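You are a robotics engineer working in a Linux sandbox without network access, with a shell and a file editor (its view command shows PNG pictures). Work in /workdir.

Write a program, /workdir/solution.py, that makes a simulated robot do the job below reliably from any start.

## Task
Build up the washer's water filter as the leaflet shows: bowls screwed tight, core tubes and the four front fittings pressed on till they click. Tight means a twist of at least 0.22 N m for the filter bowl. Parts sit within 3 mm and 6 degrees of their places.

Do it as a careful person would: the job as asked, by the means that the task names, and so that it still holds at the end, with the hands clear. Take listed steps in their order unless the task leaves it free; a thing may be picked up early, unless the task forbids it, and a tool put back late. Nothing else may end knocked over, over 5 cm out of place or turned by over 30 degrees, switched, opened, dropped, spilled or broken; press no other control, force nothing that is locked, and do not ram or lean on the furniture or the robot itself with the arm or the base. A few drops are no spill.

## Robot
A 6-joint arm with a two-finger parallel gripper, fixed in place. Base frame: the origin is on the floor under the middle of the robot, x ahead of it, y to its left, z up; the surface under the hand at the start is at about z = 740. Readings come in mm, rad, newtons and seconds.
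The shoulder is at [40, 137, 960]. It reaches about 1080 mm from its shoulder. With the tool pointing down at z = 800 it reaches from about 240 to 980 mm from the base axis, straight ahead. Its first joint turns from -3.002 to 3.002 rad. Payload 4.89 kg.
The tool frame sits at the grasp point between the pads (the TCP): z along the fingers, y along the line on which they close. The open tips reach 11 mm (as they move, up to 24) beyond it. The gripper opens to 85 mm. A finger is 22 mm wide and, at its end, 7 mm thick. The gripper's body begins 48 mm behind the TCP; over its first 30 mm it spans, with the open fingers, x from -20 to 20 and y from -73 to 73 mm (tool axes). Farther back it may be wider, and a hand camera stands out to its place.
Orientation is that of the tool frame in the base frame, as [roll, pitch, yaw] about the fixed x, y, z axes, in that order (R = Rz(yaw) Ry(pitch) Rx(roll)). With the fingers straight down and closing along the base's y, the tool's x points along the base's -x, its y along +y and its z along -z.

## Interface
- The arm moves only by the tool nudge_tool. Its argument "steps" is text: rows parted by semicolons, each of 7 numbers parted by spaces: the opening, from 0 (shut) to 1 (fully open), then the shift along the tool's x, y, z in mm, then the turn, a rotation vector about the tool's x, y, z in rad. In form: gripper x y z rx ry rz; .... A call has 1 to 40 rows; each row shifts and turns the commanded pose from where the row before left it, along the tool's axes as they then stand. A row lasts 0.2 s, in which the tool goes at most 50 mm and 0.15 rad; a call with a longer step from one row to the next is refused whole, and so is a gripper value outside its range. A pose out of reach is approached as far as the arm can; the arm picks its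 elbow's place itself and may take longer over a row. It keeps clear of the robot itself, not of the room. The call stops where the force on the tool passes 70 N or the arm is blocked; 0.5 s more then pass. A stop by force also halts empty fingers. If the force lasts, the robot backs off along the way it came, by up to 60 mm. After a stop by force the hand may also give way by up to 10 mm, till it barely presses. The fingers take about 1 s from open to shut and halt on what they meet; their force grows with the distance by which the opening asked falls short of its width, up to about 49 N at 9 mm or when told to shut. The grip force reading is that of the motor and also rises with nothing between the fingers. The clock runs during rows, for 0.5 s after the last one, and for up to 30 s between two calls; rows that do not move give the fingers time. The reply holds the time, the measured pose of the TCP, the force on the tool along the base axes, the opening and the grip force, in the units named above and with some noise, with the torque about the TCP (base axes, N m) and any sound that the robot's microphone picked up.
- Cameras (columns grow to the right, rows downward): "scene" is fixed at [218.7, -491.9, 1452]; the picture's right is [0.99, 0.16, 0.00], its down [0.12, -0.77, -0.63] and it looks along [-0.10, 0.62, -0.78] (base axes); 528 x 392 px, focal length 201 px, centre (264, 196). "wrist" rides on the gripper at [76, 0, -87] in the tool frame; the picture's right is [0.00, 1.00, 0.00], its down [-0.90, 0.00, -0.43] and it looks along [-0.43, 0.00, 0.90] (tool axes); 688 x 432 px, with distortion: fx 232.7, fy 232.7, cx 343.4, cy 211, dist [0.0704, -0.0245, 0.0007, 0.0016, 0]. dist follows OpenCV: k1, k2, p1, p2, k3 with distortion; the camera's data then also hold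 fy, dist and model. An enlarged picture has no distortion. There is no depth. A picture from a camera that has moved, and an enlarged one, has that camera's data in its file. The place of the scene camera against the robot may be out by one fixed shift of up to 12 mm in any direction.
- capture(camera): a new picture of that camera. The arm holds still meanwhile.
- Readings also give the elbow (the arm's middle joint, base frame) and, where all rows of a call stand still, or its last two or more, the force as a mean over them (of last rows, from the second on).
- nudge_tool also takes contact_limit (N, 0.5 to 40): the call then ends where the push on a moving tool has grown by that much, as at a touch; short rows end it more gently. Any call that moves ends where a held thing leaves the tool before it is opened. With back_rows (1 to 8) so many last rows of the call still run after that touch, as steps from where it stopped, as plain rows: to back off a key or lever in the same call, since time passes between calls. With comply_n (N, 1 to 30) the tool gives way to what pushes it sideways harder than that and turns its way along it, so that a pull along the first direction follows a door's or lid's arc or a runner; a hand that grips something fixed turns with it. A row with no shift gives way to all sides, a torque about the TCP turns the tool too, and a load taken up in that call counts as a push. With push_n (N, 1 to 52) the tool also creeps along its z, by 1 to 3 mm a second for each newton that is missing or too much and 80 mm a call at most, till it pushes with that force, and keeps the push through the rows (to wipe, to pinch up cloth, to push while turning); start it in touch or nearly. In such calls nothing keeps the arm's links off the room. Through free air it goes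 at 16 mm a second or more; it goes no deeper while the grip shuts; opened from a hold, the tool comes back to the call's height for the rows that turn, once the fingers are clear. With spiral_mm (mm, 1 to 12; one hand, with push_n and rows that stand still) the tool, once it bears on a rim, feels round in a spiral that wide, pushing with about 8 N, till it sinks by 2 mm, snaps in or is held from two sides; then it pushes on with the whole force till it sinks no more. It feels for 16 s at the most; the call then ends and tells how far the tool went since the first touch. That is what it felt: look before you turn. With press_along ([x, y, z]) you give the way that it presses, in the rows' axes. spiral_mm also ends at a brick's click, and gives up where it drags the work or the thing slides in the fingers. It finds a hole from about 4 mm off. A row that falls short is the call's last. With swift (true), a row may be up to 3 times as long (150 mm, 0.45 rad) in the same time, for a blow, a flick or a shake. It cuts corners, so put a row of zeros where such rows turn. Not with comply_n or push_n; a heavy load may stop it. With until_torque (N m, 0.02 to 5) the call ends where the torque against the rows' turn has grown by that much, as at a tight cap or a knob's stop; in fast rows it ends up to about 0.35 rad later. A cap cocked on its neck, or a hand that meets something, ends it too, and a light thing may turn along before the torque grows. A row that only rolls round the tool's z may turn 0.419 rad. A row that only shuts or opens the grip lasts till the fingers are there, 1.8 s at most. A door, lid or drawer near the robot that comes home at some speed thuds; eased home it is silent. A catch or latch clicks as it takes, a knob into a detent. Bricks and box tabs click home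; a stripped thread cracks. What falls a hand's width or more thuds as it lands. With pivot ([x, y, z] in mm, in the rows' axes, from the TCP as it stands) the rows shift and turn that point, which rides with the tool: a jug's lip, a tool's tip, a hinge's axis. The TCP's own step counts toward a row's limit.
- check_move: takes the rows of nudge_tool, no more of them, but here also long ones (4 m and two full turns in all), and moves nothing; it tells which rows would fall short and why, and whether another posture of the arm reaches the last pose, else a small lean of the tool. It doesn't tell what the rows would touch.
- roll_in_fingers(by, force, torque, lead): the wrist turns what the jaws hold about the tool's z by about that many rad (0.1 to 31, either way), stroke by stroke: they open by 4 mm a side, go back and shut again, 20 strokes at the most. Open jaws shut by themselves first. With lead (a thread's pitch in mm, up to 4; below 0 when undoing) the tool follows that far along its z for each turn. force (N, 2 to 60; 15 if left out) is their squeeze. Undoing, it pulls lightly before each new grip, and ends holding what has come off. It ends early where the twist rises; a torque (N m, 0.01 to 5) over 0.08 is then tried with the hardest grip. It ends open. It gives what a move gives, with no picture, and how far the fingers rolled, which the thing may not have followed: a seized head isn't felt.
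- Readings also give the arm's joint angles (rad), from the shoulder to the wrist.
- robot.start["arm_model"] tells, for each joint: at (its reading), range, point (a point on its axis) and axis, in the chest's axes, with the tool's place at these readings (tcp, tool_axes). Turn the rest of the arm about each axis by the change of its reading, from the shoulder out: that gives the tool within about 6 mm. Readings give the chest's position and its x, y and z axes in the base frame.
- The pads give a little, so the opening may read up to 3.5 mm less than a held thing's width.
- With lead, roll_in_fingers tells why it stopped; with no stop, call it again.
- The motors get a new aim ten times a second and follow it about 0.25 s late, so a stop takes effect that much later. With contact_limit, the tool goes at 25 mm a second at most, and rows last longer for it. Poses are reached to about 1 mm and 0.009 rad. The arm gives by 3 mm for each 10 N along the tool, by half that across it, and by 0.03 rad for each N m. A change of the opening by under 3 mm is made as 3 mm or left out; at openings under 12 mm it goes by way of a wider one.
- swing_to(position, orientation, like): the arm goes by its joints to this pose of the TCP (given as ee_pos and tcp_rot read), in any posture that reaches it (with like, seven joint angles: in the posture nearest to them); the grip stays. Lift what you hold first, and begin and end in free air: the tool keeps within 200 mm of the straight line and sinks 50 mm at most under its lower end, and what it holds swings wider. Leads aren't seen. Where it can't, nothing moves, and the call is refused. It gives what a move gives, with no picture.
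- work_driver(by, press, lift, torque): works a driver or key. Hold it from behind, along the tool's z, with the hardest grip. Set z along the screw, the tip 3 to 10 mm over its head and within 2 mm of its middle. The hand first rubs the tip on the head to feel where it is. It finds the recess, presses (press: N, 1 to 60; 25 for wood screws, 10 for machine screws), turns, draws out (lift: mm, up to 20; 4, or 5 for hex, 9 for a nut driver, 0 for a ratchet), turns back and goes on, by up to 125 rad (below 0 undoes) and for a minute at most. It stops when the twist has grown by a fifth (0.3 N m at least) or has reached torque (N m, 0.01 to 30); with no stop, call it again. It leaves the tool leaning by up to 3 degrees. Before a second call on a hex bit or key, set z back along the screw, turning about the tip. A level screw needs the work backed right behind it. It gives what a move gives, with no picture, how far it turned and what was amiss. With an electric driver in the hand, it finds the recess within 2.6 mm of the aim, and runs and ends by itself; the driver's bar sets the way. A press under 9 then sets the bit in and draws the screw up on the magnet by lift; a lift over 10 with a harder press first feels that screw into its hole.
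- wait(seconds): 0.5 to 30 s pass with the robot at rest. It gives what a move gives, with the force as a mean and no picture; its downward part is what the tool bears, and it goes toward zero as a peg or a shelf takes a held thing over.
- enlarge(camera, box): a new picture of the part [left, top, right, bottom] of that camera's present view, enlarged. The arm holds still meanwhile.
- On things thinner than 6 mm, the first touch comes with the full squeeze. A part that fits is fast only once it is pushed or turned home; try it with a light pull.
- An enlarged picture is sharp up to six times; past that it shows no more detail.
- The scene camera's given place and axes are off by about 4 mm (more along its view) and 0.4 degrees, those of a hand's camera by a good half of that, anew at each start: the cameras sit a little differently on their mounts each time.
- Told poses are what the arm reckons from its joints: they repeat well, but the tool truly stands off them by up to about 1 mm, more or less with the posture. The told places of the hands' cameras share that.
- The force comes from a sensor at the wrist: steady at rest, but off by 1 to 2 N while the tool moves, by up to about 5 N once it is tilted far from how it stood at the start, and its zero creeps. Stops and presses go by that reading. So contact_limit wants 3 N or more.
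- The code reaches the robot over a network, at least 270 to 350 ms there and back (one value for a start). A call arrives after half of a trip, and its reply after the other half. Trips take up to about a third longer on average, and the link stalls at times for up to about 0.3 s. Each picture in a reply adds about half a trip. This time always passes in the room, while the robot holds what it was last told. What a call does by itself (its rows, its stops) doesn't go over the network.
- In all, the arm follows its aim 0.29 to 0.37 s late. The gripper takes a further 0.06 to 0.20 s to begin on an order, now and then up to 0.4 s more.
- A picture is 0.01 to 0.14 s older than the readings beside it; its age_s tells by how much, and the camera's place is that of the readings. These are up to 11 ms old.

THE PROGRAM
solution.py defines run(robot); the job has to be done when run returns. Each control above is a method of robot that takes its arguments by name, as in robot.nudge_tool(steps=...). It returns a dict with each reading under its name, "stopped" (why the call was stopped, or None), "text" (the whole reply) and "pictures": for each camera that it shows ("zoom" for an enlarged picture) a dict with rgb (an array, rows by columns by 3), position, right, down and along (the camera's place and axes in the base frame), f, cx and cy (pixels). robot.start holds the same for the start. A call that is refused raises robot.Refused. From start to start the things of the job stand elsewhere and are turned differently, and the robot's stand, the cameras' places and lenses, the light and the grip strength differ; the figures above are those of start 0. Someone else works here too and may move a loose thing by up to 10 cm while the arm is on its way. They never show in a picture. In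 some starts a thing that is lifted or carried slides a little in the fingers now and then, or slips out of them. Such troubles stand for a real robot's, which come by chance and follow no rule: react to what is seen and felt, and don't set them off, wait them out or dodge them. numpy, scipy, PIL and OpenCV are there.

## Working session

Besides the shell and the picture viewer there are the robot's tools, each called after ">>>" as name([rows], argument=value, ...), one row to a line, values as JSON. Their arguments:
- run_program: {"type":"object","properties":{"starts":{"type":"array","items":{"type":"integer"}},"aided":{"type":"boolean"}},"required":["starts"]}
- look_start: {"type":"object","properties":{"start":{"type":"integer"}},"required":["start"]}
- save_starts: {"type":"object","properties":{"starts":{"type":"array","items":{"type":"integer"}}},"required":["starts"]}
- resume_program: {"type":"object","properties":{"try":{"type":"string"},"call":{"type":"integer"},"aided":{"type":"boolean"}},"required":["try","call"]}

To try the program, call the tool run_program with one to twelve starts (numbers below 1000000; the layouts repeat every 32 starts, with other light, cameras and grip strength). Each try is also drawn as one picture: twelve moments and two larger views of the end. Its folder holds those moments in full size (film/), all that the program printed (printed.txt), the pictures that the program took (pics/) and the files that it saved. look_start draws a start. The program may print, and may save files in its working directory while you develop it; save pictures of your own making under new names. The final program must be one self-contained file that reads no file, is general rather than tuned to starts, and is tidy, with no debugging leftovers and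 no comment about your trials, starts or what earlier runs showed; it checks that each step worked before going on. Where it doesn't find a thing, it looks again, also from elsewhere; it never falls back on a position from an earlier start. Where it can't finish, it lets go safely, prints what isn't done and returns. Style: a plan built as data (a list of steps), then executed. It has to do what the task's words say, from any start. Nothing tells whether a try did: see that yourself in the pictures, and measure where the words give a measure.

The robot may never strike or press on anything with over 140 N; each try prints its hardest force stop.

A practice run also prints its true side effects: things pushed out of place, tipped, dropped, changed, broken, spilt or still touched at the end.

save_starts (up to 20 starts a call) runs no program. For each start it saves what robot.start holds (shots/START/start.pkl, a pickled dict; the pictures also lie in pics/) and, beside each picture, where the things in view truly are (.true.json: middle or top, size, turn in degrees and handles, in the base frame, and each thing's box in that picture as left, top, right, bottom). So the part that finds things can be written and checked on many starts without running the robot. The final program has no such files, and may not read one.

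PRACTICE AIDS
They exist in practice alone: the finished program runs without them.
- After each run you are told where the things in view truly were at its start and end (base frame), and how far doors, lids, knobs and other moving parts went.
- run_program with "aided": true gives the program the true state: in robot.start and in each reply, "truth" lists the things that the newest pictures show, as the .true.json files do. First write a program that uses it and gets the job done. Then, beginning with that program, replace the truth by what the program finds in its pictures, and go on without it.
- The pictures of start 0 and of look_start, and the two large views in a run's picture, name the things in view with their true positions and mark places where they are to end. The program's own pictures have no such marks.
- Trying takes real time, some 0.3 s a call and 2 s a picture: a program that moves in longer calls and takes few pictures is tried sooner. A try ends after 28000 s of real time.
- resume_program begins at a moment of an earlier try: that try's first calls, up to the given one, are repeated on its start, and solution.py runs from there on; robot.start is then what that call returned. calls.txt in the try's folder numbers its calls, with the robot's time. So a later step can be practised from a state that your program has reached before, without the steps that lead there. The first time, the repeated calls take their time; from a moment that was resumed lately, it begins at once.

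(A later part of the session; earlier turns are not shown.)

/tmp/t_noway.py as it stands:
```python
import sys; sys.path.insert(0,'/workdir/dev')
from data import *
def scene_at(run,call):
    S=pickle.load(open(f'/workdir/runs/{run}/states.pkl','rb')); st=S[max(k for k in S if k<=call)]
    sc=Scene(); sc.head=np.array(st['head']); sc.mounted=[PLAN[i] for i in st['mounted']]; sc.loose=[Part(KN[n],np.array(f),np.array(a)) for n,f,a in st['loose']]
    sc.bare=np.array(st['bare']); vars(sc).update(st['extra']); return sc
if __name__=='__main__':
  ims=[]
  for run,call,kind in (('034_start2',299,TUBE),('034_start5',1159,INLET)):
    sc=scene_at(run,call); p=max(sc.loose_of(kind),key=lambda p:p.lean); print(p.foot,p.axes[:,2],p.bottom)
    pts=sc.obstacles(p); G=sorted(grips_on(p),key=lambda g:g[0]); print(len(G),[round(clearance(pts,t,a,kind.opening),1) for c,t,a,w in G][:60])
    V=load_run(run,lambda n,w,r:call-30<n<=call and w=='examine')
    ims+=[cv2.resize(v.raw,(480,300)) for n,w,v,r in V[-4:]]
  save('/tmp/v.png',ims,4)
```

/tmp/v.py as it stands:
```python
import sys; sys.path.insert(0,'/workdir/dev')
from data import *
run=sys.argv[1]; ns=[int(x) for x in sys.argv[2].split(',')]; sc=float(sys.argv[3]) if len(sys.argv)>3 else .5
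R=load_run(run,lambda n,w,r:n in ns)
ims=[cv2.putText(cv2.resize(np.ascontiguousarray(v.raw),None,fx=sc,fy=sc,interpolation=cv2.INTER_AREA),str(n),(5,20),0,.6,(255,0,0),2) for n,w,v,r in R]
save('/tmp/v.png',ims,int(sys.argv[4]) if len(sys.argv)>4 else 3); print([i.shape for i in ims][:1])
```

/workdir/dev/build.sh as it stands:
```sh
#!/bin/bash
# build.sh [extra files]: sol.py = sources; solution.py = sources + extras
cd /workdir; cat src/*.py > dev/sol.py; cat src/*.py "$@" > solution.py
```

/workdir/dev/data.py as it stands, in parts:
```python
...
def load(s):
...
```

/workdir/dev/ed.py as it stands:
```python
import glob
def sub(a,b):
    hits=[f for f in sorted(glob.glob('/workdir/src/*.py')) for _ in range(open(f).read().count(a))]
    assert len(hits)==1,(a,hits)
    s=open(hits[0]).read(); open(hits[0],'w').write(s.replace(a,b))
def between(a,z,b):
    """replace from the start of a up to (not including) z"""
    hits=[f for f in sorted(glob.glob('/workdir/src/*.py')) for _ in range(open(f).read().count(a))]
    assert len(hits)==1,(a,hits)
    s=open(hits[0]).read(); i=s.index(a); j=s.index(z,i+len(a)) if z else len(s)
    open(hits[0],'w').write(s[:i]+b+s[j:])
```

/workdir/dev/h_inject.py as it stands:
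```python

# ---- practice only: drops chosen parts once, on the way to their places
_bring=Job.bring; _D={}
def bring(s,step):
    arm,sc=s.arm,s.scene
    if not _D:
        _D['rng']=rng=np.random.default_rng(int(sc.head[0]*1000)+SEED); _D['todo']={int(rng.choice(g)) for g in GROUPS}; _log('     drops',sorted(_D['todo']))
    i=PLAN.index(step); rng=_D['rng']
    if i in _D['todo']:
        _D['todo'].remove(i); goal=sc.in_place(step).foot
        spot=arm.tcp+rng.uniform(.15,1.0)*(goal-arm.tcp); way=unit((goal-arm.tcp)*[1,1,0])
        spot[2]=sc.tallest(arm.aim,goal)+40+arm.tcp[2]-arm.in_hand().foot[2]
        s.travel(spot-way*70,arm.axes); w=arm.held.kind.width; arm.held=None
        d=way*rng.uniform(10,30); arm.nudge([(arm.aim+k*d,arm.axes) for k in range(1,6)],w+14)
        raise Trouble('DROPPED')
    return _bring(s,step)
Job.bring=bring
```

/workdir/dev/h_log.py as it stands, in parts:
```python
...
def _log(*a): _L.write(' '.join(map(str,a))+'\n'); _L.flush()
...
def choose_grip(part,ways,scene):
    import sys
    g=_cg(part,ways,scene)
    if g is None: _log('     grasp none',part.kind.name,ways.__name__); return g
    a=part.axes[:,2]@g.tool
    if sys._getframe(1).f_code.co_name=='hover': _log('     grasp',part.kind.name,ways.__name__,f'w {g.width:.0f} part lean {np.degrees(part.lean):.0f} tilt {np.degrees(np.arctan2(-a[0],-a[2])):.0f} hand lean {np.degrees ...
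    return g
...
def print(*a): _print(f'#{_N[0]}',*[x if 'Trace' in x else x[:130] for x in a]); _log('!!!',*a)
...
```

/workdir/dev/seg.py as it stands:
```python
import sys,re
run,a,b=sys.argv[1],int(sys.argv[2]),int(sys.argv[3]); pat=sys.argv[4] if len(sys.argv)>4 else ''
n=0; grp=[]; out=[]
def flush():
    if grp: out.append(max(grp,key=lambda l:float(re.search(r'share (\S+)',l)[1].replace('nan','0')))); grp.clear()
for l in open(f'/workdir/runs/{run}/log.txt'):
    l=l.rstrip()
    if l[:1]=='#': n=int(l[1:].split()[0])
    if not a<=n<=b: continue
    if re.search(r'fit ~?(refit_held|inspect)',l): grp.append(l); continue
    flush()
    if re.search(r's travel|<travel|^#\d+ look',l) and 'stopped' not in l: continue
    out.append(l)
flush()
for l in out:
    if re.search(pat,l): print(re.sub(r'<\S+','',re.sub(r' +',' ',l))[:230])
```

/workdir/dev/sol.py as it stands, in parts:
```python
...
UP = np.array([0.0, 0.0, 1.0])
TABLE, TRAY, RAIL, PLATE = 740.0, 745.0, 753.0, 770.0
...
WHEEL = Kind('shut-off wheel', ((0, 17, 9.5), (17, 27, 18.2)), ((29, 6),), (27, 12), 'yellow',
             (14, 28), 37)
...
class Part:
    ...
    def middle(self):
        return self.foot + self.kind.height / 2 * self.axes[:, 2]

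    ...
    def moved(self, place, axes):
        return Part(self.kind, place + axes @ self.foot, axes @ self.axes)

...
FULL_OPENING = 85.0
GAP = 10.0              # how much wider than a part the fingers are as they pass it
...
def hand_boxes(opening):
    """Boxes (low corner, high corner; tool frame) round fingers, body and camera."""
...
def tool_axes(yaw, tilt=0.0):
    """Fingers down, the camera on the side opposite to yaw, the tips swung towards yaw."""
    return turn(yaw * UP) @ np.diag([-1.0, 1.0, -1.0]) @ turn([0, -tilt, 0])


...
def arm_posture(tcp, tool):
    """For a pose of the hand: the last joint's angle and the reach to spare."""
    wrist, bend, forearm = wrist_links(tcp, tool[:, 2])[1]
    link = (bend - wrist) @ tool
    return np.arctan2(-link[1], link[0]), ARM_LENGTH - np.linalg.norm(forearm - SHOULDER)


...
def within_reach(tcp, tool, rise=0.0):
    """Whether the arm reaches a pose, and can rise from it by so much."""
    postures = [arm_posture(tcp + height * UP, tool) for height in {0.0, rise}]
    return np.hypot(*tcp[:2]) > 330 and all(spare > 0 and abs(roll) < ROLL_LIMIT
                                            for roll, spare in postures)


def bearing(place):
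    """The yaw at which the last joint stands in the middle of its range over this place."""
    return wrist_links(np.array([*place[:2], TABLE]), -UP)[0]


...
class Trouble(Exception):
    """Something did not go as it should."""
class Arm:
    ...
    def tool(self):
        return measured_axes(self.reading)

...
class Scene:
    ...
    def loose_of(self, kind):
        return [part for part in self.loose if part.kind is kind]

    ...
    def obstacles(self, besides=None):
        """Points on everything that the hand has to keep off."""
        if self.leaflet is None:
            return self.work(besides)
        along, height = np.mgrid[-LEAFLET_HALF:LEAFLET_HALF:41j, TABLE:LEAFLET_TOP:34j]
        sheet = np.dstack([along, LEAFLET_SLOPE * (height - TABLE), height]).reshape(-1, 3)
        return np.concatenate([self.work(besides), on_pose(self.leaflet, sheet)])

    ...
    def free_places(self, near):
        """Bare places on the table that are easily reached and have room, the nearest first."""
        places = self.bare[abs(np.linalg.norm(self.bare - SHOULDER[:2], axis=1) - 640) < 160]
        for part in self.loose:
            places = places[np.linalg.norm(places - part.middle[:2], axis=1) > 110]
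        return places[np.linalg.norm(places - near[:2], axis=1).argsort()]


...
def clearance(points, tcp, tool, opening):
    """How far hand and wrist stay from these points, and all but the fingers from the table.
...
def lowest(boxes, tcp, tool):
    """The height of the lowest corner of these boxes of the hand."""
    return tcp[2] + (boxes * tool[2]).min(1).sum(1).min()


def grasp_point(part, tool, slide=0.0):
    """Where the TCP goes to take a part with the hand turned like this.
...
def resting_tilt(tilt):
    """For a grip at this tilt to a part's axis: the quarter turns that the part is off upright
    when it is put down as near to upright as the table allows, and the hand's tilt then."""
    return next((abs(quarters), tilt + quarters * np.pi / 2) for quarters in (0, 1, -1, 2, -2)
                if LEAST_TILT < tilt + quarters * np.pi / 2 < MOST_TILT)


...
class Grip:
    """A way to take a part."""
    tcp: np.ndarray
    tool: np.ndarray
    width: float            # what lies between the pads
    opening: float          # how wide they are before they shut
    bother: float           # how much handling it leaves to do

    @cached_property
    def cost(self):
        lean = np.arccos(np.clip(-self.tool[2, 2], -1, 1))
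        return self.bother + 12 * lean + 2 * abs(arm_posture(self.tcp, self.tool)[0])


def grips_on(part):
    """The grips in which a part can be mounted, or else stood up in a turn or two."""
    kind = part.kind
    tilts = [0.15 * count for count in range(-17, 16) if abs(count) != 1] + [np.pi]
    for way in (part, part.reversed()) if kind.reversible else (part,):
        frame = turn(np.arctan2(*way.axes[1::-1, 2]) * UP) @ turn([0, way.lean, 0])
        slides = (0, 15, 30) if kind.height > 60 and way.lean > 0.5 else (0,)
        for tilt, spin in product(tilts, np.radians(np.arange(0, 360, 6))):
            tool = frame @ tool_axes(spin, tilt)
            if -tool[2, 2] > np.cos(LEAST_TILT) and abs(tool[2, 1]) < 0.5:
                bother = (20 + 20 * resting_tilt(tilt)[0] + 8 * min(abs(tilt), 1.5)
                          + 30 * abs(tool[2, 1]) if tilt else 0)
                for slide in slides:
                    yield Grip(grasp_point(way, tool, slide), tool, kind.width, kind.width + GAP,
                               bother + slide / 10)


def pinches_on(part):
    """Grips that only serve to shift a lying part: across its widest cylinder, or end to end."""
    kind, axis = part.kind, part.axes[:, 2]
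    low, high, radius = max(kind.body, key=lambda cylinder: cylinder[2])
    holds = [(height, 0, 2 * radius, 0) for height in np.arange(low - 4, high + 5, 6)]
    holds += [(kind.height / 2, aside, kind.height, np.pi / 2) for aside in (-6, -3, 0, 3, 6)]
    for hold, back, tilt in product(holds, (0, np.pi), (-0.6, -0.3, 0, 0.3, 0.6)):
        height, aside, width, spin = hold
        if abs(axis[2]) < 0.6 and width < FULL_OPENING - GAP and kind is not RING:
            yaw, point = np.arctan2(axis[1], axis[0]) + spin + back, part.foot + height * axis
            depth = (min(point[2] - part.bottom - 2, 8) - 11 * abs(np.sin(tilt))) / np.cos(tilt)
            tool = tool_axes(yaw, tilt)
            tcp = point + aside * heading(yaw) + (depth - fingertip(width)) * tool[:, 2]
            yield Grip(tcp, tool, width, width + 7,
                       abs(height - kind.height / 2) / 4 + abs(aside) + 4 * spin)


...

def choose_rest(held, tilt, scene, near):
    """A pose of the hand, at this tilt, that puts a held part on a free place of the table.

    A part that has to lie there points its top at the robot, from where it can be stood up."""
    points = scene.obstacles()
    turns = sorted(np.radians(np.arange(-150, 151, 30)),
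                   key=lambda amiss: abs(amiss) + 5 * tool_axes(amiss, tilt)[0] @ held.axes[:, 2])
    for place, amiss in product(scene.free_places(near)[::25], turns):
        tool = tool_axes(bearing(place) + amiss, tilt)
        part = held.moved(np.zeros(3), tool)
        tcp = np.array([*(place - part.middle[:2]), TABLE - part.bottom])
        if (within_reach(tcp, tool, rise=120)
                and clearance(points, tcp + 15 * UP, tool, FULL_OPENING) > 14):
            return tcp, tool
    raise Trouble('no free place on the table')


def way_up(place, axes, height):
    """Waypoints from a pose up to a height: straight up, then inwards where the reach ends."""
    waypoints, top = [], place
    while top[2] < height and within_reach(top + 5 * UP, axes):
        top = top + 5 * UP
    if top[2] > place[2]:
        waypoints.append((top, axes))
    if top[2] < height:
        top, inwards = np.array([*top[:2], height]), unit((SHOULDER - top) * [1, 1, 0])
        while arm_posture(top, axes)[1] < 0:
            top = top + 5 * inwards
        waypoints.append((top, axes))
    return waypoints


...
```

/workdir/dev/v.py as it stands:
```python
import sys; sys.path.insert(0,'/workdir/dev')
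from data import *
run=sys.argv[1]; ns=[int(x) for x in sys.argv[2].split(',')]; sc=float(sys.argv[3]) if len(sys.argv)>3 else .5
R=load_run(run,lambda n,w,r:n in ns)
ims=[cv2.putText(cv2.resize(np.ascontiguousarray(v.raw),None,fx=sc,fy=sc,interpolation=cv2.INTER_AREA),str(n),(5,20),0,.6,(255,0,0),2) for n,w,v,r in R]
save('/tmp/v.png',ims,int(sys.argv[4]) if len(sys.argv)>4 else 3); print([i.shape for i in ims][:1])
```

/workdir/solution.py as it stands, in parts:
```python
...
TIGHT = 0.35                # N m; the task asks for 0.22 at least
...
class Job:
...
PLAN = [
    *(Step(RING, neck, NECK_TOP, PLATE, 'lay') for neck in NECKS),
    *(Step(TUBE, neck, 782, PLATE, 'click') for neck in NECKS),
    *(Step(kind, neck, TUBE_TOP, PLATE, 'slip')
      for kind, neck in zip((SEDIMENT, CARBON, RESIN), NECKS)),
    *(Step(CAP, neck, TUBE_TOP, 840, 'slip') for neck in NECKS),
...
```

View /workdir/runs/036_start1007/film.png

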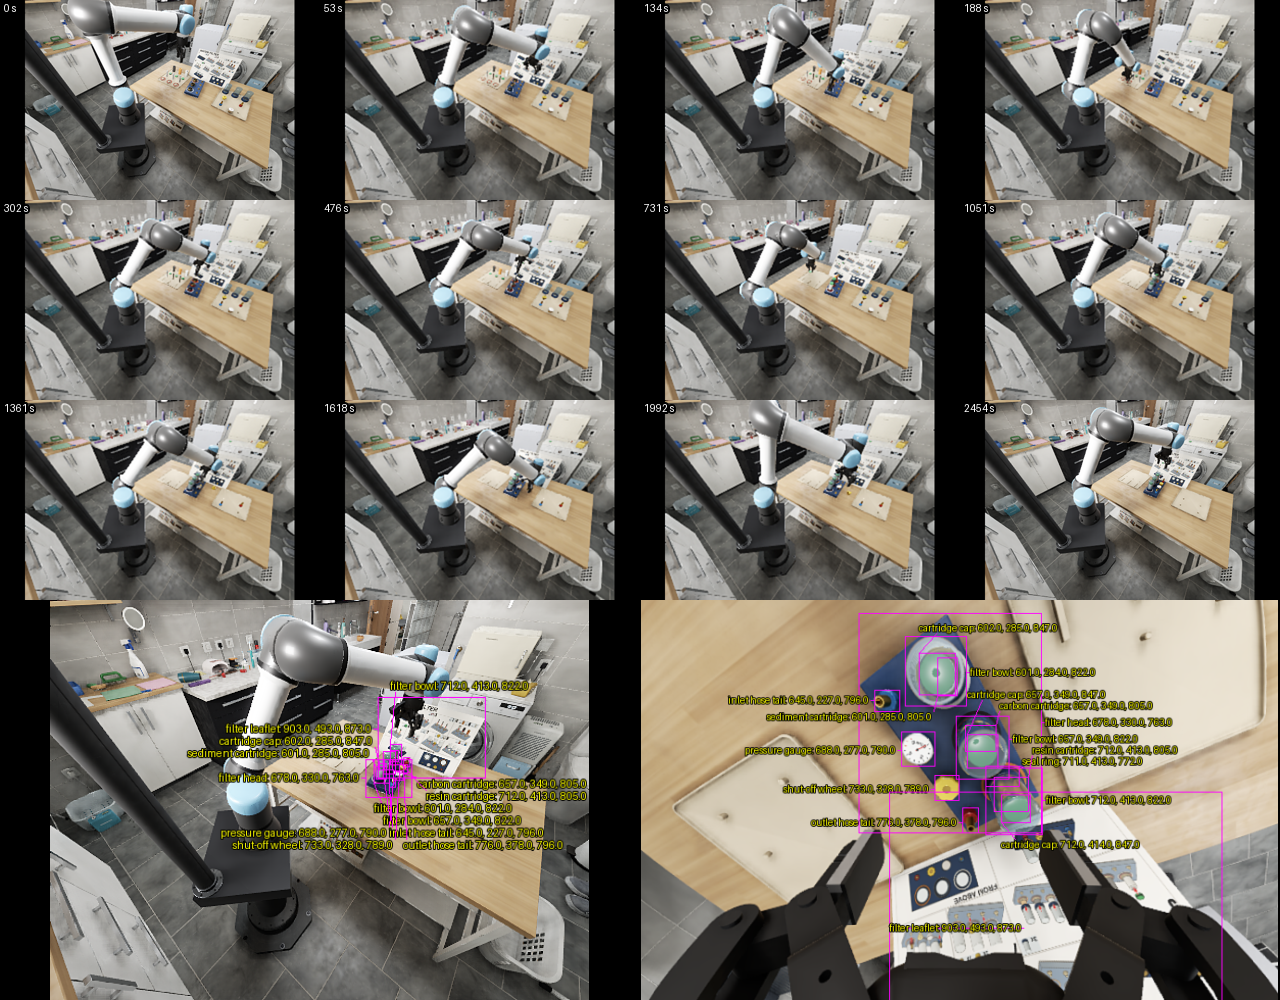

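```bash
cd /workdir; python dev/seg.py 036_start1003 630 638 | cut -c1-220; python dev/v.py 036_start1003 633,728 0.8 2
cat > /tmp/t_rest.py <<'E'
import sys; sys.path.insert(0,'/tmp')
from t_noway import *
sc=scene_at('036_start1007',712); p=sc.loose_of(WHEEL)[0]; print(p.foot,p.axes[:,2],sc.head,sc.leaflet)
pts=sc.obstacles(p)
for g in sorted(grips_on(p),key=lambda g:g.cost):
    if g.bother<40 and abs(g.tool[2,1])<.05: print(round(g.cost),g.tool[:,2],within_reach(g.tcp,g.tool,60),round(lowest(hand_boxes(g.opening)[:6],g.tcp,g.tool),1),round(clearance(pts,g.tcp,g.tool,g.opening),1))
E
python /tmp/t_rest.py
```

```text
#630 1413s grip [827.5, -40.5, 767.2] F [-0.9, -0.3, -0.1] o 22.7
#631 1414s take [827.2, -40.1, 791.7] F [-1.4, 0.7, 0.2] o 22.7
 fit ~refit_held outlet hose tail [600.91 255.41 816.55] moved [-0. -0. 0.35] lean 0.2 share 0.37 col 0.03
!!! outlet hose tail at +100 mm along the head: the outlet hose tail sits askew in the fingers
#634 1422s stand_off [600.5, 255.7, 863.9] F [-1.7, 0.7, -0.4] o 21.8
#636 1430s lower [511.9, 267.4, 764.0] F [-2.4, 0.8, 0.3] o 21.8 stopped in row 21: TOUCH
#637 1432s grip [512.0, 267.4, 764.0] F [-2.3, 0.4, 0.5] o 31.4
#638 1434s put_down [511.4, 267.3, 814.9] F [-1.2, 0.4, -0.2] o 31.4
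[(346, 550, 3)]
[812.17 253.31 758.39] [-0.99 -0.16  0.02] [677.95 330.42   0.86] [848.7  417.36  -0.78]
34 [ 0.48  0.08 -0.88] True 752.1 0.0
35 [ 0.6   0.1  -0.79] True 752.0 0.0
36 [ 0.71  0.11 -0.69] True 751.8 0.0
36 [ 0.81  0.13 -0.58] True 751.6 -14.3
42 [ 0.71  0.11 -0.69] False 751.8 0.0
43 [ 0.81  0.13 -0.58] False 751.6 0.0
```

View /tmp/v.png

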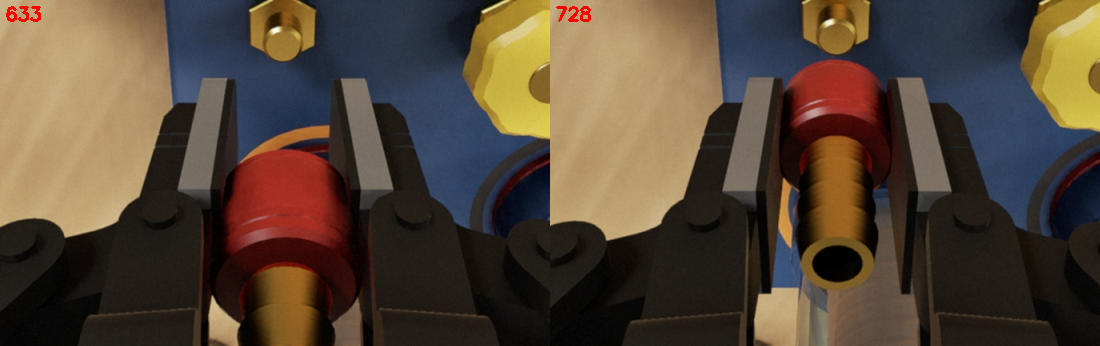

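```bash
cd /workdir/dev; python - <<'E'
from ed import *
sub('''    bother: float           # how much handling it leaves to do

    @cached_property
    def cost(self):
        lean = np.arccos(np.clip(-self.tool[2, 2], -1, 1))
        return self.bother + 12 * lean + 2 * abs(arm_posture(self.tcp, self.tool)[0])
''','''    rests: int              # how often the part has to be put down before it can be mounted
    bother: float           # how awkward the grip is otherwise

    @cached_property
    def cost(self):
        lean = np.arccos(np.clip(-self.tool[2, 2], -1, 1))
        roll, _ = arm_posture(self.tcp, self.tool)
        return 20 * self.rests + self.bother + 12 * lean + 2 * abs(roll)
''')
sub('''                bother = (20 + 20 * resting_tilt(tilt)[0] + 8 * min(abs(tilt), 1.5)
                          + 30 * abs(tool[2, 1]) if tilt else 0)
                for slide in slides:
                    yield Grip(grasp_point(way, tool, slide), tool, kind.width, kind.width + GAP,
                               bother + slide / 10)
''','''                rests = 1 + resting_tilt(tilt)[0] if tilt else 0
                bother = 8 * min(abs(tilt), 1.5) + 30 * abs(tool[2, 1]) if tilt else 0
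                for slide in slides:
                    yield Grip(grasp_point(way, tool, slide), tool, kind.width, kind.width + GAP,
                               rests, bother + slide / 10)
''')
sub('''            yield Grip(tcp, tool, width, width + 7,
''','''            yield Grip(tcp, tool, width, width + 7, 2,
''')
between('def choose_rest(','def way_up(','''def resting_poses(held, tilt, scene, near):
    """For the free places of the table, poses of the hand at this tilt that put a part there.

    A part that has to lie there points its top at the robot, from where it can be stood up."""
    points = scene.obstacles()
    turns = sorted(np.radians(np.arange(-150, 151, 30)),
                   key=lambda amiss: abs(amiss) + 5 * tool_axes(amiss, tilt)[0] @ held.axes[:, 2])
    for place in scene.free_places(near)[::50]:
        for amiss in turns:
            tool = tool_axes(bearing(place) + amiss, tilt)
            part = held.moved(np.zeros(3), tool)
            tcp = np.array([*(place - part.middle[:2]), TABLE - part.bottom])
            if (within_reach(tcp, tool, rise=120)
                    and clearance(points, tcp + 15 * UP, tool, FULL_OPENING) > 14):
                yield tcp, tool
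                break


def choose_rest(held, tilt, scene, near):
    """The nearest resting pose after which the part can be mounted, or else stood up."""
    poses = list(resting_poses(held, tilt, scene, near))
    if not poses:
        raise Trouble('no free place on the table')
    for pose in poses:
        part = held.moved(*pose)
        grip = choose_grip(part, grips_on, scene)
        if grip and grip.rests <= round(part.lean / (np.pi / 2)) and clearance(
                scene.obstacles(), grip.tcp, grip.tool, grip.opening + 20) > 10:
            return pose
    return poses[0]


''')
E
./build.sh dev/h_log.py; cat > /tmp/t_rest2.py <<'E'
import sys; sys.path.insert(0,'/tmp')
from t_noway import *
import re
for run in ('036_start1007','036_start1003','036_start1000','036_start1004','036_start1010'):
    S=pickle.load(open(f'/workdir/runs/{run}/states.pkl','rb'))
    for m in re.finditer(r'#(\d+) \d+s travel<put_down',open(f'/workdir/runs/{run}/log.txt').read()):
        n=int(m[1])-1; st=S[n]; sc=scene_at(run,n); k,f,a=st['held']; held=Part(KN[k],np.array(f),np.array(a))
        ax=held.axes[:,2]; _,tilt=resting_tilt(np.arctan2(-ax[0],-ax[2]))
        near=np.array([800,240,800.]) if '1007' in run else np.array([980,150,800.])
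        t=time.time(); P=list(resting_poses(held,tilt,sc,near)); t1=time.time()-t; pose=choose_rest(held,tilt,sc,near); p=held.moved(*pose); g=choose_grip(p,grips_on,sc)
        print(run,n,k,len(P),f'{t1:.1f} {time.time()-t:.1f}s idx',[i for i,q in enumerate(P) if np.allclose(q[0],pose[0])],p.middle,round(np.degrees(p.lean)),g and g.rests)
E
python /tmp/t_rest2.py
```

```text
036_start1007 422 filter bowl 217 0.2 0.5s idx [0] [798.7  242.36 788.52] 0 0
036_start1007 460 filter bowl 217 0.2 0.5s idx [0] [798.7  242.36 788.52] 0 0
036_start1007 461 filter bowl 217 0.2 0.6s idx [0] [798.7  242.36 788.52] 0 0
036_start1007 502 filter bowl 217 0.2 0.5s idx [0] [798.7  242.36 788.58] 0 0
036_start1007 646 shut-off wheel 219 0.2 0.8s idx [2] [685.45 120.42 758.2 ] 90 1
036_start1007 669 shut-off wheel 219 0.2 0.7s idx [2] [685.45 120.42 758.2 ] 90 1
036_start1007 693 shut-off wheel 219 0.2 0.6s idx [1] [722.95 172.92 758.2 ] 90 1
036_start1007 718 shut-off wheel 219 0.2 0.5s idx [1] [722.95 172.92 758.2 ] 90 1
036_start1007 741 shut-off wheel 219 0.2 0.5s idx [1] [722.95 172.92 758.2 ] 90 1
036_start1007 766 shut-off wheel 219 0.2 0.6s idx [1] [722.95 172.92 758.2 ] 90 1
036_start1007 767 shut-off wheel 219 0.2 0.5s idx [1] [722.95 172.92 758.2 ] 90 1
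036_start1007 790 shut-off wheel 219 0.2 0.7s idx [2] [685.45 120.42 758.2 ] 90 1
036_start1007 815 shut-off wheel 219 0.2 0.5s idx [1] [722.95 172.92 758.2 ] 90 1
036_start1007 816 shut-off wheel 219 0.2 0.5s idx [1] [722.95 172.92 758.2 ] 90 1
036_start1007 898 shut-off wheel 219 0.2 0.4s idx [0] [717.99 165.44 758.2 ] 90 1
036_start1007 899 shut-off wheel 219 0.2 0.4s idx [0] [717.99 165.44 758.2 ] 90 1
036_start1007 923 shut-off wheel 219 0.2 0.6s idx [0] [717.99 165.44 754.55] 0 0
036_start1007 1019 outlet hose tail 219 0.2 0.5s idx [0] [717.99 165.44 762.17] 0 0
036_start1003 398 filter bowl 277 0.2 0.6s idx [0] [807.39 -22.93 788.54] 0 0
036_start1003 438 filter bowl 277 0.2 0.6s idx [0] [807.39 -22.93 788.54] 0 0
036_start1003 478 filter bowl 277 0.2 0.6s idx [0] [807.39 -22.93 788.54] 0 0
036_start1003 615 outlet hose tail 277 0.2 0.6s idx [0] [809.89 -22.93 762.17] 0 0
036_start1003 616 outlet hose tail 277 0.2 0.6s idx [0] [809.89 -22.93 762.17] 0 0
036_start1003 634 outlet hose tail 277 0.2 0.6s idx [0] [809.89 -22.93 762.17] 0 0
036_start1003 703 outlet hose tail 270 0.3 0.8s idx [0] [809.3  -22.41 762.15] 0 0
036_start1000 470 filter bowl 224 0.2 0.5s idx [0] [720.17  63.58 788.54] 0 0
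036_start1000 509 filter bowl 224 0.2 0.5s idx [0] [720.17  63.58 788.59] 0 0
036_start1000 550 filter bowl 224 0.2 0.5s idx [0] [720.17  63.58 788.58] 0 0
036_start1000 690 outlet hose tail 241 0.2 0.6s idx [0] [855.17 -73.92 762.17] 0 0
036_start1004 410 filter bowl 200 0.2 0.5s idx [0] [771.66 317.73 788.54] 0 0
036_start1004 449 filter bowl 200 0.2 0.5s idx [0] [771.66 317.73 788.54] 0 0
036_start1004 488 filter bowl 200 0.2 0.5s idx [0] [771.66 317.73 788.57] 0 0
036_start1004 648 outlet hose tail 203 0.2 0.5s idx [0] [771.66 317.73 762.19] 0 0
036_start1010 465 filter bowl 269 0.2 0.5s idx [0] [856.22 -45.67 788.54] 0 0
036_start1010 505 filter bowl 269 0.2 0.6s idx [0] [856.22 -45.67 788.51] 0 0
036_start1010 547 filter bowl 269 0.2 0.5s idx [0] [856.22 -45.67 788.64] 0 0
```

```bash
cd /workdir; cat > dev/h_inject2.py <<'E'

# ---- practice only: pretends once that a bowl, a cartridge and a cap are not home
_insp=Job.inspect; _once={7,10}; _scr=Job.screw; _half=[True]
def inspect(s,step):
    h=_insp(s,step); i=PLAN.index(step)
    if h is not None and i in _once: _once.remove(i); _log('     FAKE not home'); return h+3.2
    return h
Job.inspect=inspect
def screw(s):
    if _half[0] and len(s.scene.mounted)==14:
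        _half[0]=False; _log('     FAKE half screwed'); s.arm.roll(by=5,force=25,torque=TIGHT,lead=3); return False
    return _scr(s)
Job.screw=screw
E
echo 'SEED=0; GROUPS=[(0,1,2),(3,4,5),(6,7,8),(9,10,11),(12,13,14),(15,16),(17,18)]' > /tmp/p.py
dev/build.sh dev/h_log.py dev/h_inject.py dev/h_inject2.py /tmp/p.py; python -m py_compile solution.py && echo ok; rm -rf runs/03[2-5]_*/states.pkl.bak; free -m | head -2
```

```text
ok
               total        used        free      shared  buff/cache   available
Mem:            3984         327        3704          13         154        3657
```

>>> run_program(starts=[2,7,30,16], aided=true)

```text
start 2: the program ran to its end; ended at 3545 s after 1520 calls; force stops 0; side effects: none; picture: runs/037_start2/film.png
truly, at the start (base frame, mm): filter head middle [668.0, 180.0, 763.0], turned -146.0 degrees; seal ring middle [374.0, 445.0, 755.0], turned -45.0 degrees; sediment cartridge middle [651.0, 481.0, 780.0], turned -45.0 degrees; cartridge cap middle [477.0, 548.0, 752.0], turned -45.0 degrees; seal ring middle [435.0, 385.0, 755.0], turned -45.0 degrees; carbon cartridge middle [530.0, 601.0, 780.0], turned -45.0 degrees; cartridge cap middle [537.0, 488.0, 752.0], turned -45.0 degrees; seal ring middle [495.0, 325.0, 755.0], turned -45.0 degrees; resin cartridge middle [590.0, 541.0, 780.0], turned -45.0 degrees; cartridge cap middle [598.0, 428.0, 752.0], turned -45.0 degrees; core tube middle [428.0, 498.0, 784.0], turned -45.0 degrees; filter bowl middle [951.0, 159.0, 793.0], turned -45.0 degrees; core tube middle [488.0, 438.0, 784.0], turned -45.0 degrees; filter bowl middle [1011.0, 99.0, 793.0], turned -45.0 degrees; core tube middle [548.0, 378.0, 784.0], turned -45.0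 degrees; filter bowl middle [1071.0, 39.0, 793.0], turned -45.0 degrees
truly, at the end (base frame, mm): filter head middle [668.0, 182.0, 763.0], turned -147.0 degrees; seal ring middle [754.0, 205.0, 772.0], turned -145.0 degrees; sediment cartridge middle [754.0, 204.0, 805.0], turned -129.0 degrees; cartridge cap middle [683.0, 159.0, 847.0], turned -145.0 degrees; seal ring middle [612.0, 113.0, 772.0], turned -168.0 degrees; carbon cartridge middle [683.0, 159.0, 805.0], turned -144.0 degrees; cartridge cap middle [754.0, 205.0, 847.0], turned -138.0 degrees; resin cartridge middle [612.0, 112.0, 805.0], turned -137.0 degrees; cartridge cap middle [612.0, 113.0, 847.0], turned -148.0 degrees; filter bowl middle [754.0, 205.0, 822.0], turned -113.0 degrees; filter bowl middle [683.0, 159.0, 822.0], turned -94.0 degrees; filter bowl middle [611.0, 112.0, 822.0], turned -108.0 degrees; inlet hose tail middle [728.0, 272.0, 796.0], turned -106.0 degrees; outlet hose tail middle [560.0, 164.0, 796.0], turned -88.0 degrees; pressure gauge middle [673.0, 237.0, 790.0], turned -81.0 degrees; shut-off wheel middle [616.0, 200.0, 789.0], turned -136.0 degrees
#63 seal ring at -85 mm along the head: DROPPED
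#169 seal ring at -85 mm along the head: the fingers do not get at the seal ring
#236 seal ring at -85 mm along the head: no free place on the table
#345 seal ring at +0 mm along the head: the seal ring is not where it was
#475 core tube at -85 mm along the head: DROPPED
#630 sediment cartridge at -85 mm along the head: DROPPED
#802 cartridge cap at +0 mm along the head: DROPPED
#883 cartridge cap at +0 mm along the head: not home yet
#995 filter bowl at +0 mm along the head: DROPPED
#1098 filter bowl at +0 mm along the head: not home yet
#1196 shut-off wheel at +34 mm along the head: DROPPED
#1371 inlet hose tail at -100 mm along the head: DROPPED
#1520 the filter is built up

start 7: the program ran to its end; ended at 3556 s after 1535 calls; force stops 0; side effects: none; picture: runs/037_start7/film.png
truly, at the start (base frame, mm): filter head middle [673.0, 318.0, 763.0], turned 28.0 degrees; seal ring middle [374.0, 587.0, 755.0], turned -45.0 degrees; sediment cartridge middle [651.0, 622.0, 780.0], turned -45.0 degrees; cartridge cap middle [477.0, 689.0, 752.0], turned -45.0 degrees; seal ring middle [435.0, 527.0, 755.0], turned -45.0 degrees; carbon cartridge middle [530.0, 742.0, 780.0], turned -45.0 degrees; cartridge cap middle [537.0, 629.0, 752.0], turned -45.0 degrees; seal ring middle [495.0, 467.0, 755.0], turned -45.0 degrees; resin cartridge middle [590.0, 682.0, 780.0], turned -45.0 degrees; cartridge cap middle [598.0, 569.0, 752.0], turned -45.0 degrees; core tube middle [428.0, 640.0, 784.0], turned -45.0 degrees; filter bowl middle [951.0, 301.0, 793.0], turned -45.0 degrees; core tube middle [488.0, 580.0, 784.0], turned -45.0 degrees; filter bowl middle [1011.0, 240.0, 793.0], turned -45.0 degrees; core tube middle [548.0, 520.0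, 784.0], turned -45.0 degrees; filter bowl middle [1071.0, 180.0, 793.0], turned -45.0 degrees
truly, at the end (base frame, mm): filter head middle [672.0, 317.0, 763.0], turned 28.0 degrees; seal ring middle [733.0, 382.0, 772.0], turned 24.0 degrees; sediment cartridge middle [585.0, 302.0, 805.0], turned 30.0 degrees; cartridge cap middle [734.0, 382.0, 847.0], turned 24.0 degrees; seal ring middle [659.0, 341.0, 772.0], turned 33.0 degrees; carbon cartridge middle [659.0, 342.0, 805.0], turned -167.0 degrees; cartridge cap middle [659.0, 342.0, 847.0], turned 32.0 degrees; seal ring middle [584.0, 301.0, 772.0], turned 151.0 degrees; resin cartridge middle [734.0, 383.0, 805.0], turned 33.0 degrees; cartridge cap middle [585.0, 302.0, 847.0], turned 43.0 degrees; filter bowl middle [584.0, 302.0, 822.0], turned 57.0 degrees; filter bowl middle [719.0, 324.0, 797.0], turned -60.0 degrees; filter bowl middle [655.0, 460.0, 789.0], turned -17.0 degrees; inlet hose tail middle [820.0, 148.0, 767.0], turned -45.0 degrees; outlet hose tail middle [986.0, 117.0, 767.0], turned -45.0 degrees; pressure gauge middle [862.0, -21.0, 756.0], turned 53.0 degrees
#73 seal ring at -85 mm along the head: DROPPED
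#246 core tube at -85 mm along the head: DROPPED
#431 carbon cartridge at +0 mm along the head: DROPPED
#535 carbon cartridge at +0 mm along the head: not home yet
#593 cartridge cap at -85 mm along the head: DROPPED
#702 cartridge cap at +0 mm along the head: not home yet
#813 filter bowl at +0 mm along the head: DROPPED
#938 filter bowl at +0 mm along the head: the filter bowl does not go onto its place
#1033 filter bowl at +0 mm along the head: the filter bowl does not go onto its place
#1136 filter bowl at +0 mm along the head: the filter bowl does not go onto its place
#1229 filter bowl at +0 mm along the head: the filter bowl does not go onto its place
#1331 filter bowl at +0 mm along the head: the filter bowl does not go onto its place
#1425 filter bowl at +0 mm along the head: the filter bowl does not go onto its place
#1528 filter bowl at +0 mm along the head: the filter bowl does not go onto its place
#1535 not done: filter bowl at +0 mm along the head; filter bowl at +85 mm along the head; pressure gauge at -34 mm along the head; shut

start 30: the program ran to its end; ended at 8630 s after 3018 calls; force stops 0; side effects: wf bowl0 on the floor; picture: runs/037_start30/film.png
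truly, at the start (base frame, mm): filter head middle [764.0, 243.0, 763.0], turned -130.0 degrees; seal ring middle [410.0, 481.0, 755.0], turned -45.0 degrees; sediment cartridge middle [686.0, 516.0, 780.0], turned -45.0 degrees; cartridge cap middle [512.0, 584.0, 752.0], turned -45.0 degrees; seal ring middle [470.0, 421.0, 755.0], turned -45.0 degrees; carbon cartridge middle [565.0, 637.0, 780.0], turned -45.0 degrees; cartridge cap middle [573.0, 523.0, 752.0], turned -45.0 degrees; seal ring middle [530.0, 361.0, 755.0], turned -45.0 degrees; resin cartridge middle [626.0, 577.0, 780.0], turned -45.0 degrees; cartridge cap middle [633.0, 463.0, 752.0], turned -45.0 degrees; core tube middle [463.0, 534.0, 784.0], turned -45.0 degrees; filter bowl middle [986.0, 195.0, 793.0], turned -45.0 degrees; core tube middle [523.0, 474.0, 784.0], turned -45.0 degrees; filter bowl middle [1046.0, 135.0, 793.0], turned -45.0 degrees; core tube middle [583.0, 414.0, 784.0], turned -45.0 degrees; filter bowl middle [1107.0, 75.0, 793.0], turned -45.0 degrees
truly, at the end (base frame, mm): filter head middle [762.0, 243.0, 763.0], turned -129.0 degrees; seal ring middle [729.0, 159.0, 772.0], turned -118.0 degrees; sediment cartridge middle [837.0, 290.0, 805.0], turned -124.0 degrees; cartridge cap middle [730.0, 160.0, 847.0], turned -126.0 degrees; carbon cartridge middle [784.0, 224.0, 805.0], turned -152.0 degrees; cartridge cap middle [837.0, 290.0, 847.0], turned -120.0 degrees; resin cartridge middle [730.0, 159.0, 805.0], turned -120.0 degrees; cartridge cap middle [784.0, 225.0, 847.0], turned -113.0 degrees; filter bowl middle [838.0, 290.0, 822.0], turned -94.0 degrees; filter bowl middle [783.0, 225.0, 822.0], turned -84.0 degrees; inlet hose tail middle [856.0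, 43.0, 767.0], turned -45.0 degrees; outlet hose tail middle [1022.0, 11.0, 767.0], turned -45.0 degrees; pressure gauge middle [892.0, -103.0, 756.0], turned -126.0 degrees; shut-off wheel middle [923.0, 110.0, 759.0], turned -45.0 degrees; filter leaflet middle [938.0, 458.0, 873.0], turned -45.0 degrees; bowl tray middle [976.0, 64.0, 748.0], turned -45.0 degrees
#120 seal ring at +0 mm along the head: DROPPED
#268 core tube at -85 mm along the head: DROPPED
#504 carbon cartridge at +0 mm along the head: DROPPED
#616 carbon cartridge at +0 mm along the head: not home yet
#699 cartridge cap at +0 mm along the head: DROPPED
#830 cartridge cap at +0 mm along the head: not home yet
#903 filter bowl at -85 mm along the head: DROPPED
#1083 filter bowl at +0 mm along the head: not home yet
#1264 filter bowl at +85 mm along the head: the filter bowl is not where it was
#1511 filter bowl at +85 mm along the head: no filter bowl was found
#1741 filter bowl at +85 mm along the head: no filter bowl was found
#1994 filter bowl at +85 mm along the head: no filter bowl was found
#2245 filter bowl at +85 mm along the head: no filter bowl was found
#2491 filter bowl at +85 mm along the head: no filter bowl was found
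#2749 filter bowl at +85 mm along the head: no filter bowl was found
#3016 filter bowl at +85 mm along the head: no filter bowl was found
#3018 not done: filter bowl at +85 mm along the head; pressure gauge at -34 mm along the head; shut-off wheel at +34 mm along the head;

start 16: the program ran to its end; ended at 4834 s after 1982 calls; force stops 0; side effects: none; picture: runs/037_start16/film.png
truly, at the start (base frame, mm): filter head middle [733.0, 177.0, 763.0], turned 34.0 degrees; seal ring middle [374.0, 445.0, 755.0], turned -45.0 degrees; sediment cartridge middle [651.0, 481.0, 780.0], turned -45.0 degrees; cartridge cap middle [477.0, 548.0, 752.0], turned -45.0 degrees; seal ring middle [435.0, 385.0, 755.0], turned -45.0 degrees; carbon cartridge middle [530.0, 601.0, 780.0], turned -45.0 degrees; cartridge cap middle [537.0, 488.0, 752.0], turned -45.0 degrees; seal ring middle [495.0, 325.0, 755.0], turned -45.0 degrees; resin cartridge middle [590.0, 541.0, 780.0], turned -45.0 degrees; cartridge cap middle [598.0, 428.0, 752.0], turned -45.0 degrees; core tube middle [428.0, 498.0, 784.0], turned -45.0 degrees; filter bowl middle [951.0, 159.0, 793.0], turned -45.0 degrees; core tube middle [488.0, 438.0, 784.0], turned -45.0 degrees; filter bowl middle [1011.0, 99.0, 793.0], turned -45.0 degrees; core tube middle [548.0, 378.0, 784.0], turned -45.0 degrees; filter bowl middle [1071.0, 39.0, 793.0], turned -45.0 degrees
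truly, at the end (base frame, mm): filter head middle [734.0, 174.0, 763.0], turned 32.0 degrees; seal ring middle [790.0, 242.0, 772.0], turned 33.0 degrees; sediment cartridge middle [647.0, 153.0, 805.0], turned 65.0 degrees; cartridge cap middle [791.0, 242.0, 847.0], turned 35.0 degrees; seal ring middle [646.0, 152.0, 772.0], turned 34.0 degrees; carbon cartridge middle [719.0, 197.0, 805.0], turned 35.0 degrees; cartridge cap middle [719.0, 197.0, 847.0], turned 65.0 degrees; seal ring middle [719.0, 197.0, 772.0], turned -24.0 degrees; resin cartridge middle [791.0, 242.0, 805.0], turned -73.0 degrees; cartridge cap middle [647.0, 152.0, 847.0], turned -13.0 degrees; filter bowl middle [738.0, 124.0, 819.0], turned -54.0 degrees; filter bowl middle [647.0, 152.0, 822.0], turned 63.0 degrees; filter bowl middle [719.0, 197.0, 822.0], turned 80.0 degrees; inlet hose tail middle [820.0, 7.0, 767.0], turned -45.0 degrees; outlet hose tail middle [986.0, -25.0, 767.0], turned -45.0 degrees; pressure gauge middle [899.0, -103.0, 761.0], turned -137.0 degrees
#97 seal ring at +0 mm along the head: DROPPED
#165 seal ring at +0 mm along the head: the seal ring is not where it was
#345 core tube at +0 mm along the head: DROPPED
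#549 resin cartridge at +85 mm along the head: DROPPED
#698 cartridge cap at +0 mm along the head: DROPPED
#808 filter bowl at -85 mm along the head: the filter bowl is not where it was
#876 filter bowl at -85 mm along the head: DROPPED
#1042 filter bowl at +0 mm along the head: not home yet
#1173 filter bowl at +85 mm along the head: no filter bowl was found
#1247 filter bowl at +85 mm along the head: the filter bowl is not where it was
#1433 filter bowl at +85 mm along the head: the filter bowl is not where it was
#1567 filter bowl at +85 mm along the head: the filter bowl is not where it was
#1641 filter bowl at +85 mm along the head: the filter bowl is not where it was
#1714 filter bowl at +85 mm along the head: the filter bowl is not where it was
#1848 filter bowl at +85 mm along the head: the filter bowl is not where it was
#1980 filter bowl at +85 mm along the head: the filter bowl is not where it was
#1982 not done: filter bowl at +85 mm along the head; pressure gauge at -34 mm along the head; shut-off wheel at +34 mm along the head;
```

```bash
cd /workdir; python dev/seg.py 037_start30 1150 1345 'grasp |strays|!!!|fit |heard|stopped|found' | cut -c1-230 | head -40; python dev/seg.py 037_start30 1255 1266 | cut -c1-230
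```

```text
 strays filter bowl [(0.05, 908.0, 288.0, 788.0, 105), (0.04, 930.0, 286.0, 795.0, 105), (0.0, 974.0, 258.0, 799.0, 4), (0.0, 955.0, 227.0, 794.0, 7)] true-est [-69.58 2.04 33.64] tilt 0
 strays pressure gauge [(0.11, 749.0, 247.0, 889.0, 71), (0.08, 802.0, 357.0, 887.0, 65), (0.04, 875.0, 351.0, 759.0, 12), (0.04, 877.0, 348.0, 755.0, 20)]
 strays pressure gauge [(0.11, 810.0, 312.0, 861.0, 51), (0.06, 763.0, 236.0, 888.0, 42)]
 strays pressure gauge [(0.08, 830.0, 429.0, 785.0, 114)]
 strays pressure gauge [(0.07, 868.0, 380.0, 760.0, 71)]
 found 3 of 5 [('shut-off', 923.0, 110.0, 745.0), ('outlet h', 1022.0, 11.0, 745.0), ('inlet ho', 856.0, 43.0, 745.0)]
 strays filter bowl [(0.08, 753.0, 299.0, 818.0, 66), (0.06, 674.0, 184.0, 793.0, 98), (0.06, 773.0, 268.0, 808.0, 8), (0.06, 732.0, 267.0, 808.0, 6)] true-est [ 30.5 -74.23 3.89] tilt 0
 strays filter bowl [(0.07, 840.0, 395.0, 772.0, 87), (0.07, 656.0, 295.0, 787.0, 109), (0.06, 773.0, 317.0, 809.0, 4), (0.05, 679.0, 227.0, 810.0, 6)] true-est [ -1.85 -105.07 49.93] tilt 0
 strays filter bowl [(0.05, 696.0, 211.0, 810.0, 89), (0.05, 687.0, 156.0, 819.0, 62), (0.05, 689.0, 219.0, 805.0, 6), (0.04, 662.0, 185.0, 820.0, 2)] true-est [87.25 14.34 12.38] tilt 0
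 strays filter bowl [(0.1, 795.0, 344.0, 828.0, 7), (0.05, 829.0, 212.0, 786.0, 2), (0.05, 766.0, 299.0, 809.0, 70), (0.04, 733.0, 265.0, 819.0, 3)] true-est [ 43.14 -54.38 -5.51] tilt 0
 strays pressure gauge [(0.13, 748.0, 311.0, 863.0, 41), (0.11, 963.0, 282.0, 753.0, 66), (0.09, 764.0, 230.0, 897.0, 83), (0.05, 999.0, 261.0, 757.0, 5)]
 strays pressure gauge [(0.08, 795.0, 378.0, 869.0, 137)]
 strays pressure gauge [(0.06, 894.0, 338.0, 761.0, 54), (0.0, 974.0, 259.0, 760.0, 150), (0.0, 942.0, 210.0, 760.0, 121)]
 strays pressure gauge [(0.08, 832.0, 301.0, 888.0, 48), (0.06, 770.0, 239.0, 897.0, 136)]
 grasp filter bowl grips_on w 51 part lean 7 tilt 0 hand lean 7 roll 0.6 room 15.0
 fit refit_loose filter bowl [787.25 344.78 779.4 ] moved [-1.45 -0.04 0. ] lean 7.3 share 0.18 col 1.00
!!! filter bowl at +85 mm along the head: the filter bowl is not where it was
 fit ~inspect filter bowl [728.95 159.21 773.79] moved [-0.05 -0.06 -0.21] lean 0.0 share 0.35 col 0.00
 fit ~inspect filter bowl [729.45 159.2 774.74] moved [-0.02 -0.05 0.74] lean 0.0 share 0.31 col 0.00
 fit ~inspect filter bowl [729.21 159.19 776.52] moved [-0.02 -0.01 2.52] lean 0.0 share 0.31 col 0.00
 found 3 of 5 [('shut-off', 923.0, 110.0, 745.0), ('outlet h', 1022.0, 11.0, 745.0), ('inlet ho', 856.0, 43.0, 745.0)]
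 strays filter bowl [(0.08, 729.0, 246.0, 802.0, 80), (0.07, 715.0, 276.0, 811.0, 9), (0.07, 667.0, 190.0, 784.0, 104), (0.07, 772.0, 303.0, 792.0, 104)] true-est [ 53.72 -21.16 20.34] tilt 0
 strays filter bowl [(0.06, 745.0, 283.0, 822.0, 76), (0.06, 729.0, 262.0, 815.0, 7), (0.05, 778.0, 320.0, 809.0, 5), (0.05, 689.0, 216.0, 814.0, 1)] true-est [ 37.72 -58.02 0.36] tilt 0
 strays filter bowl [(0.09, 709.0, 361.0, 786.0, 111), (0.06, 726.0, 267.0, 818.0, 5), (0.05, 677.0, 220.0, 818.0, 6), (0.04, 622.0, 257.0, 779.0, 110)] true-est [129.45 -70.91 36.43] tilt 0
 strays filter bowl [(0.09, 703.0, 231.0, 820.0, 75), (0.07, 707.0, 159.0, 802.0, 82), (0.05, 660.0, 187.0, 816.0, 3), (0.04, 688.0, 218.0, 811.0, 4)] true-est [79.7 -6.28 2.47] tilt 0
 strays pressure gauge [(0.21, 892.0, -103.0, 755.0, 5), (0.2, 892.0, -103.0, 755.0, 5), (0.14, 754.0, 283.0, 885.0, 61), (0.06, 836.0, 336.0, 875.0, 86)]
 strays pressure gauge [(0.27, 892.0, -103.0, 754.0, 2), (0.27, 892.0, -103.0, 754.0, 2), (0.27, 892.0, -103.0, 754.0, 2), (0.09, 894.0, -84.0, 754.0, 63)]
 strays pressure gauge [(0.08, 832.0, 301.0, 888.0, 48), (0.06, 770.0, 239.0, 897.0, 136)]
 grasp filter bowl grips_on w 51 part lean 7 tilt 0 hand lean 7 roll 0.6 room 15.0
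 fit refit_loose filter bowl [787.25 344.78 779.4 ] moved [-1.45 -0.04 0. ] lean 7.3 share 0.18 col 1.00
!!! filter bowl at +85 mm along the head: the filter bowl is not where it was
#1265 3211s stand_off [801.1, 346.0, 966.3] F [-1.2, 0.9, -0.8] o 61.2
```

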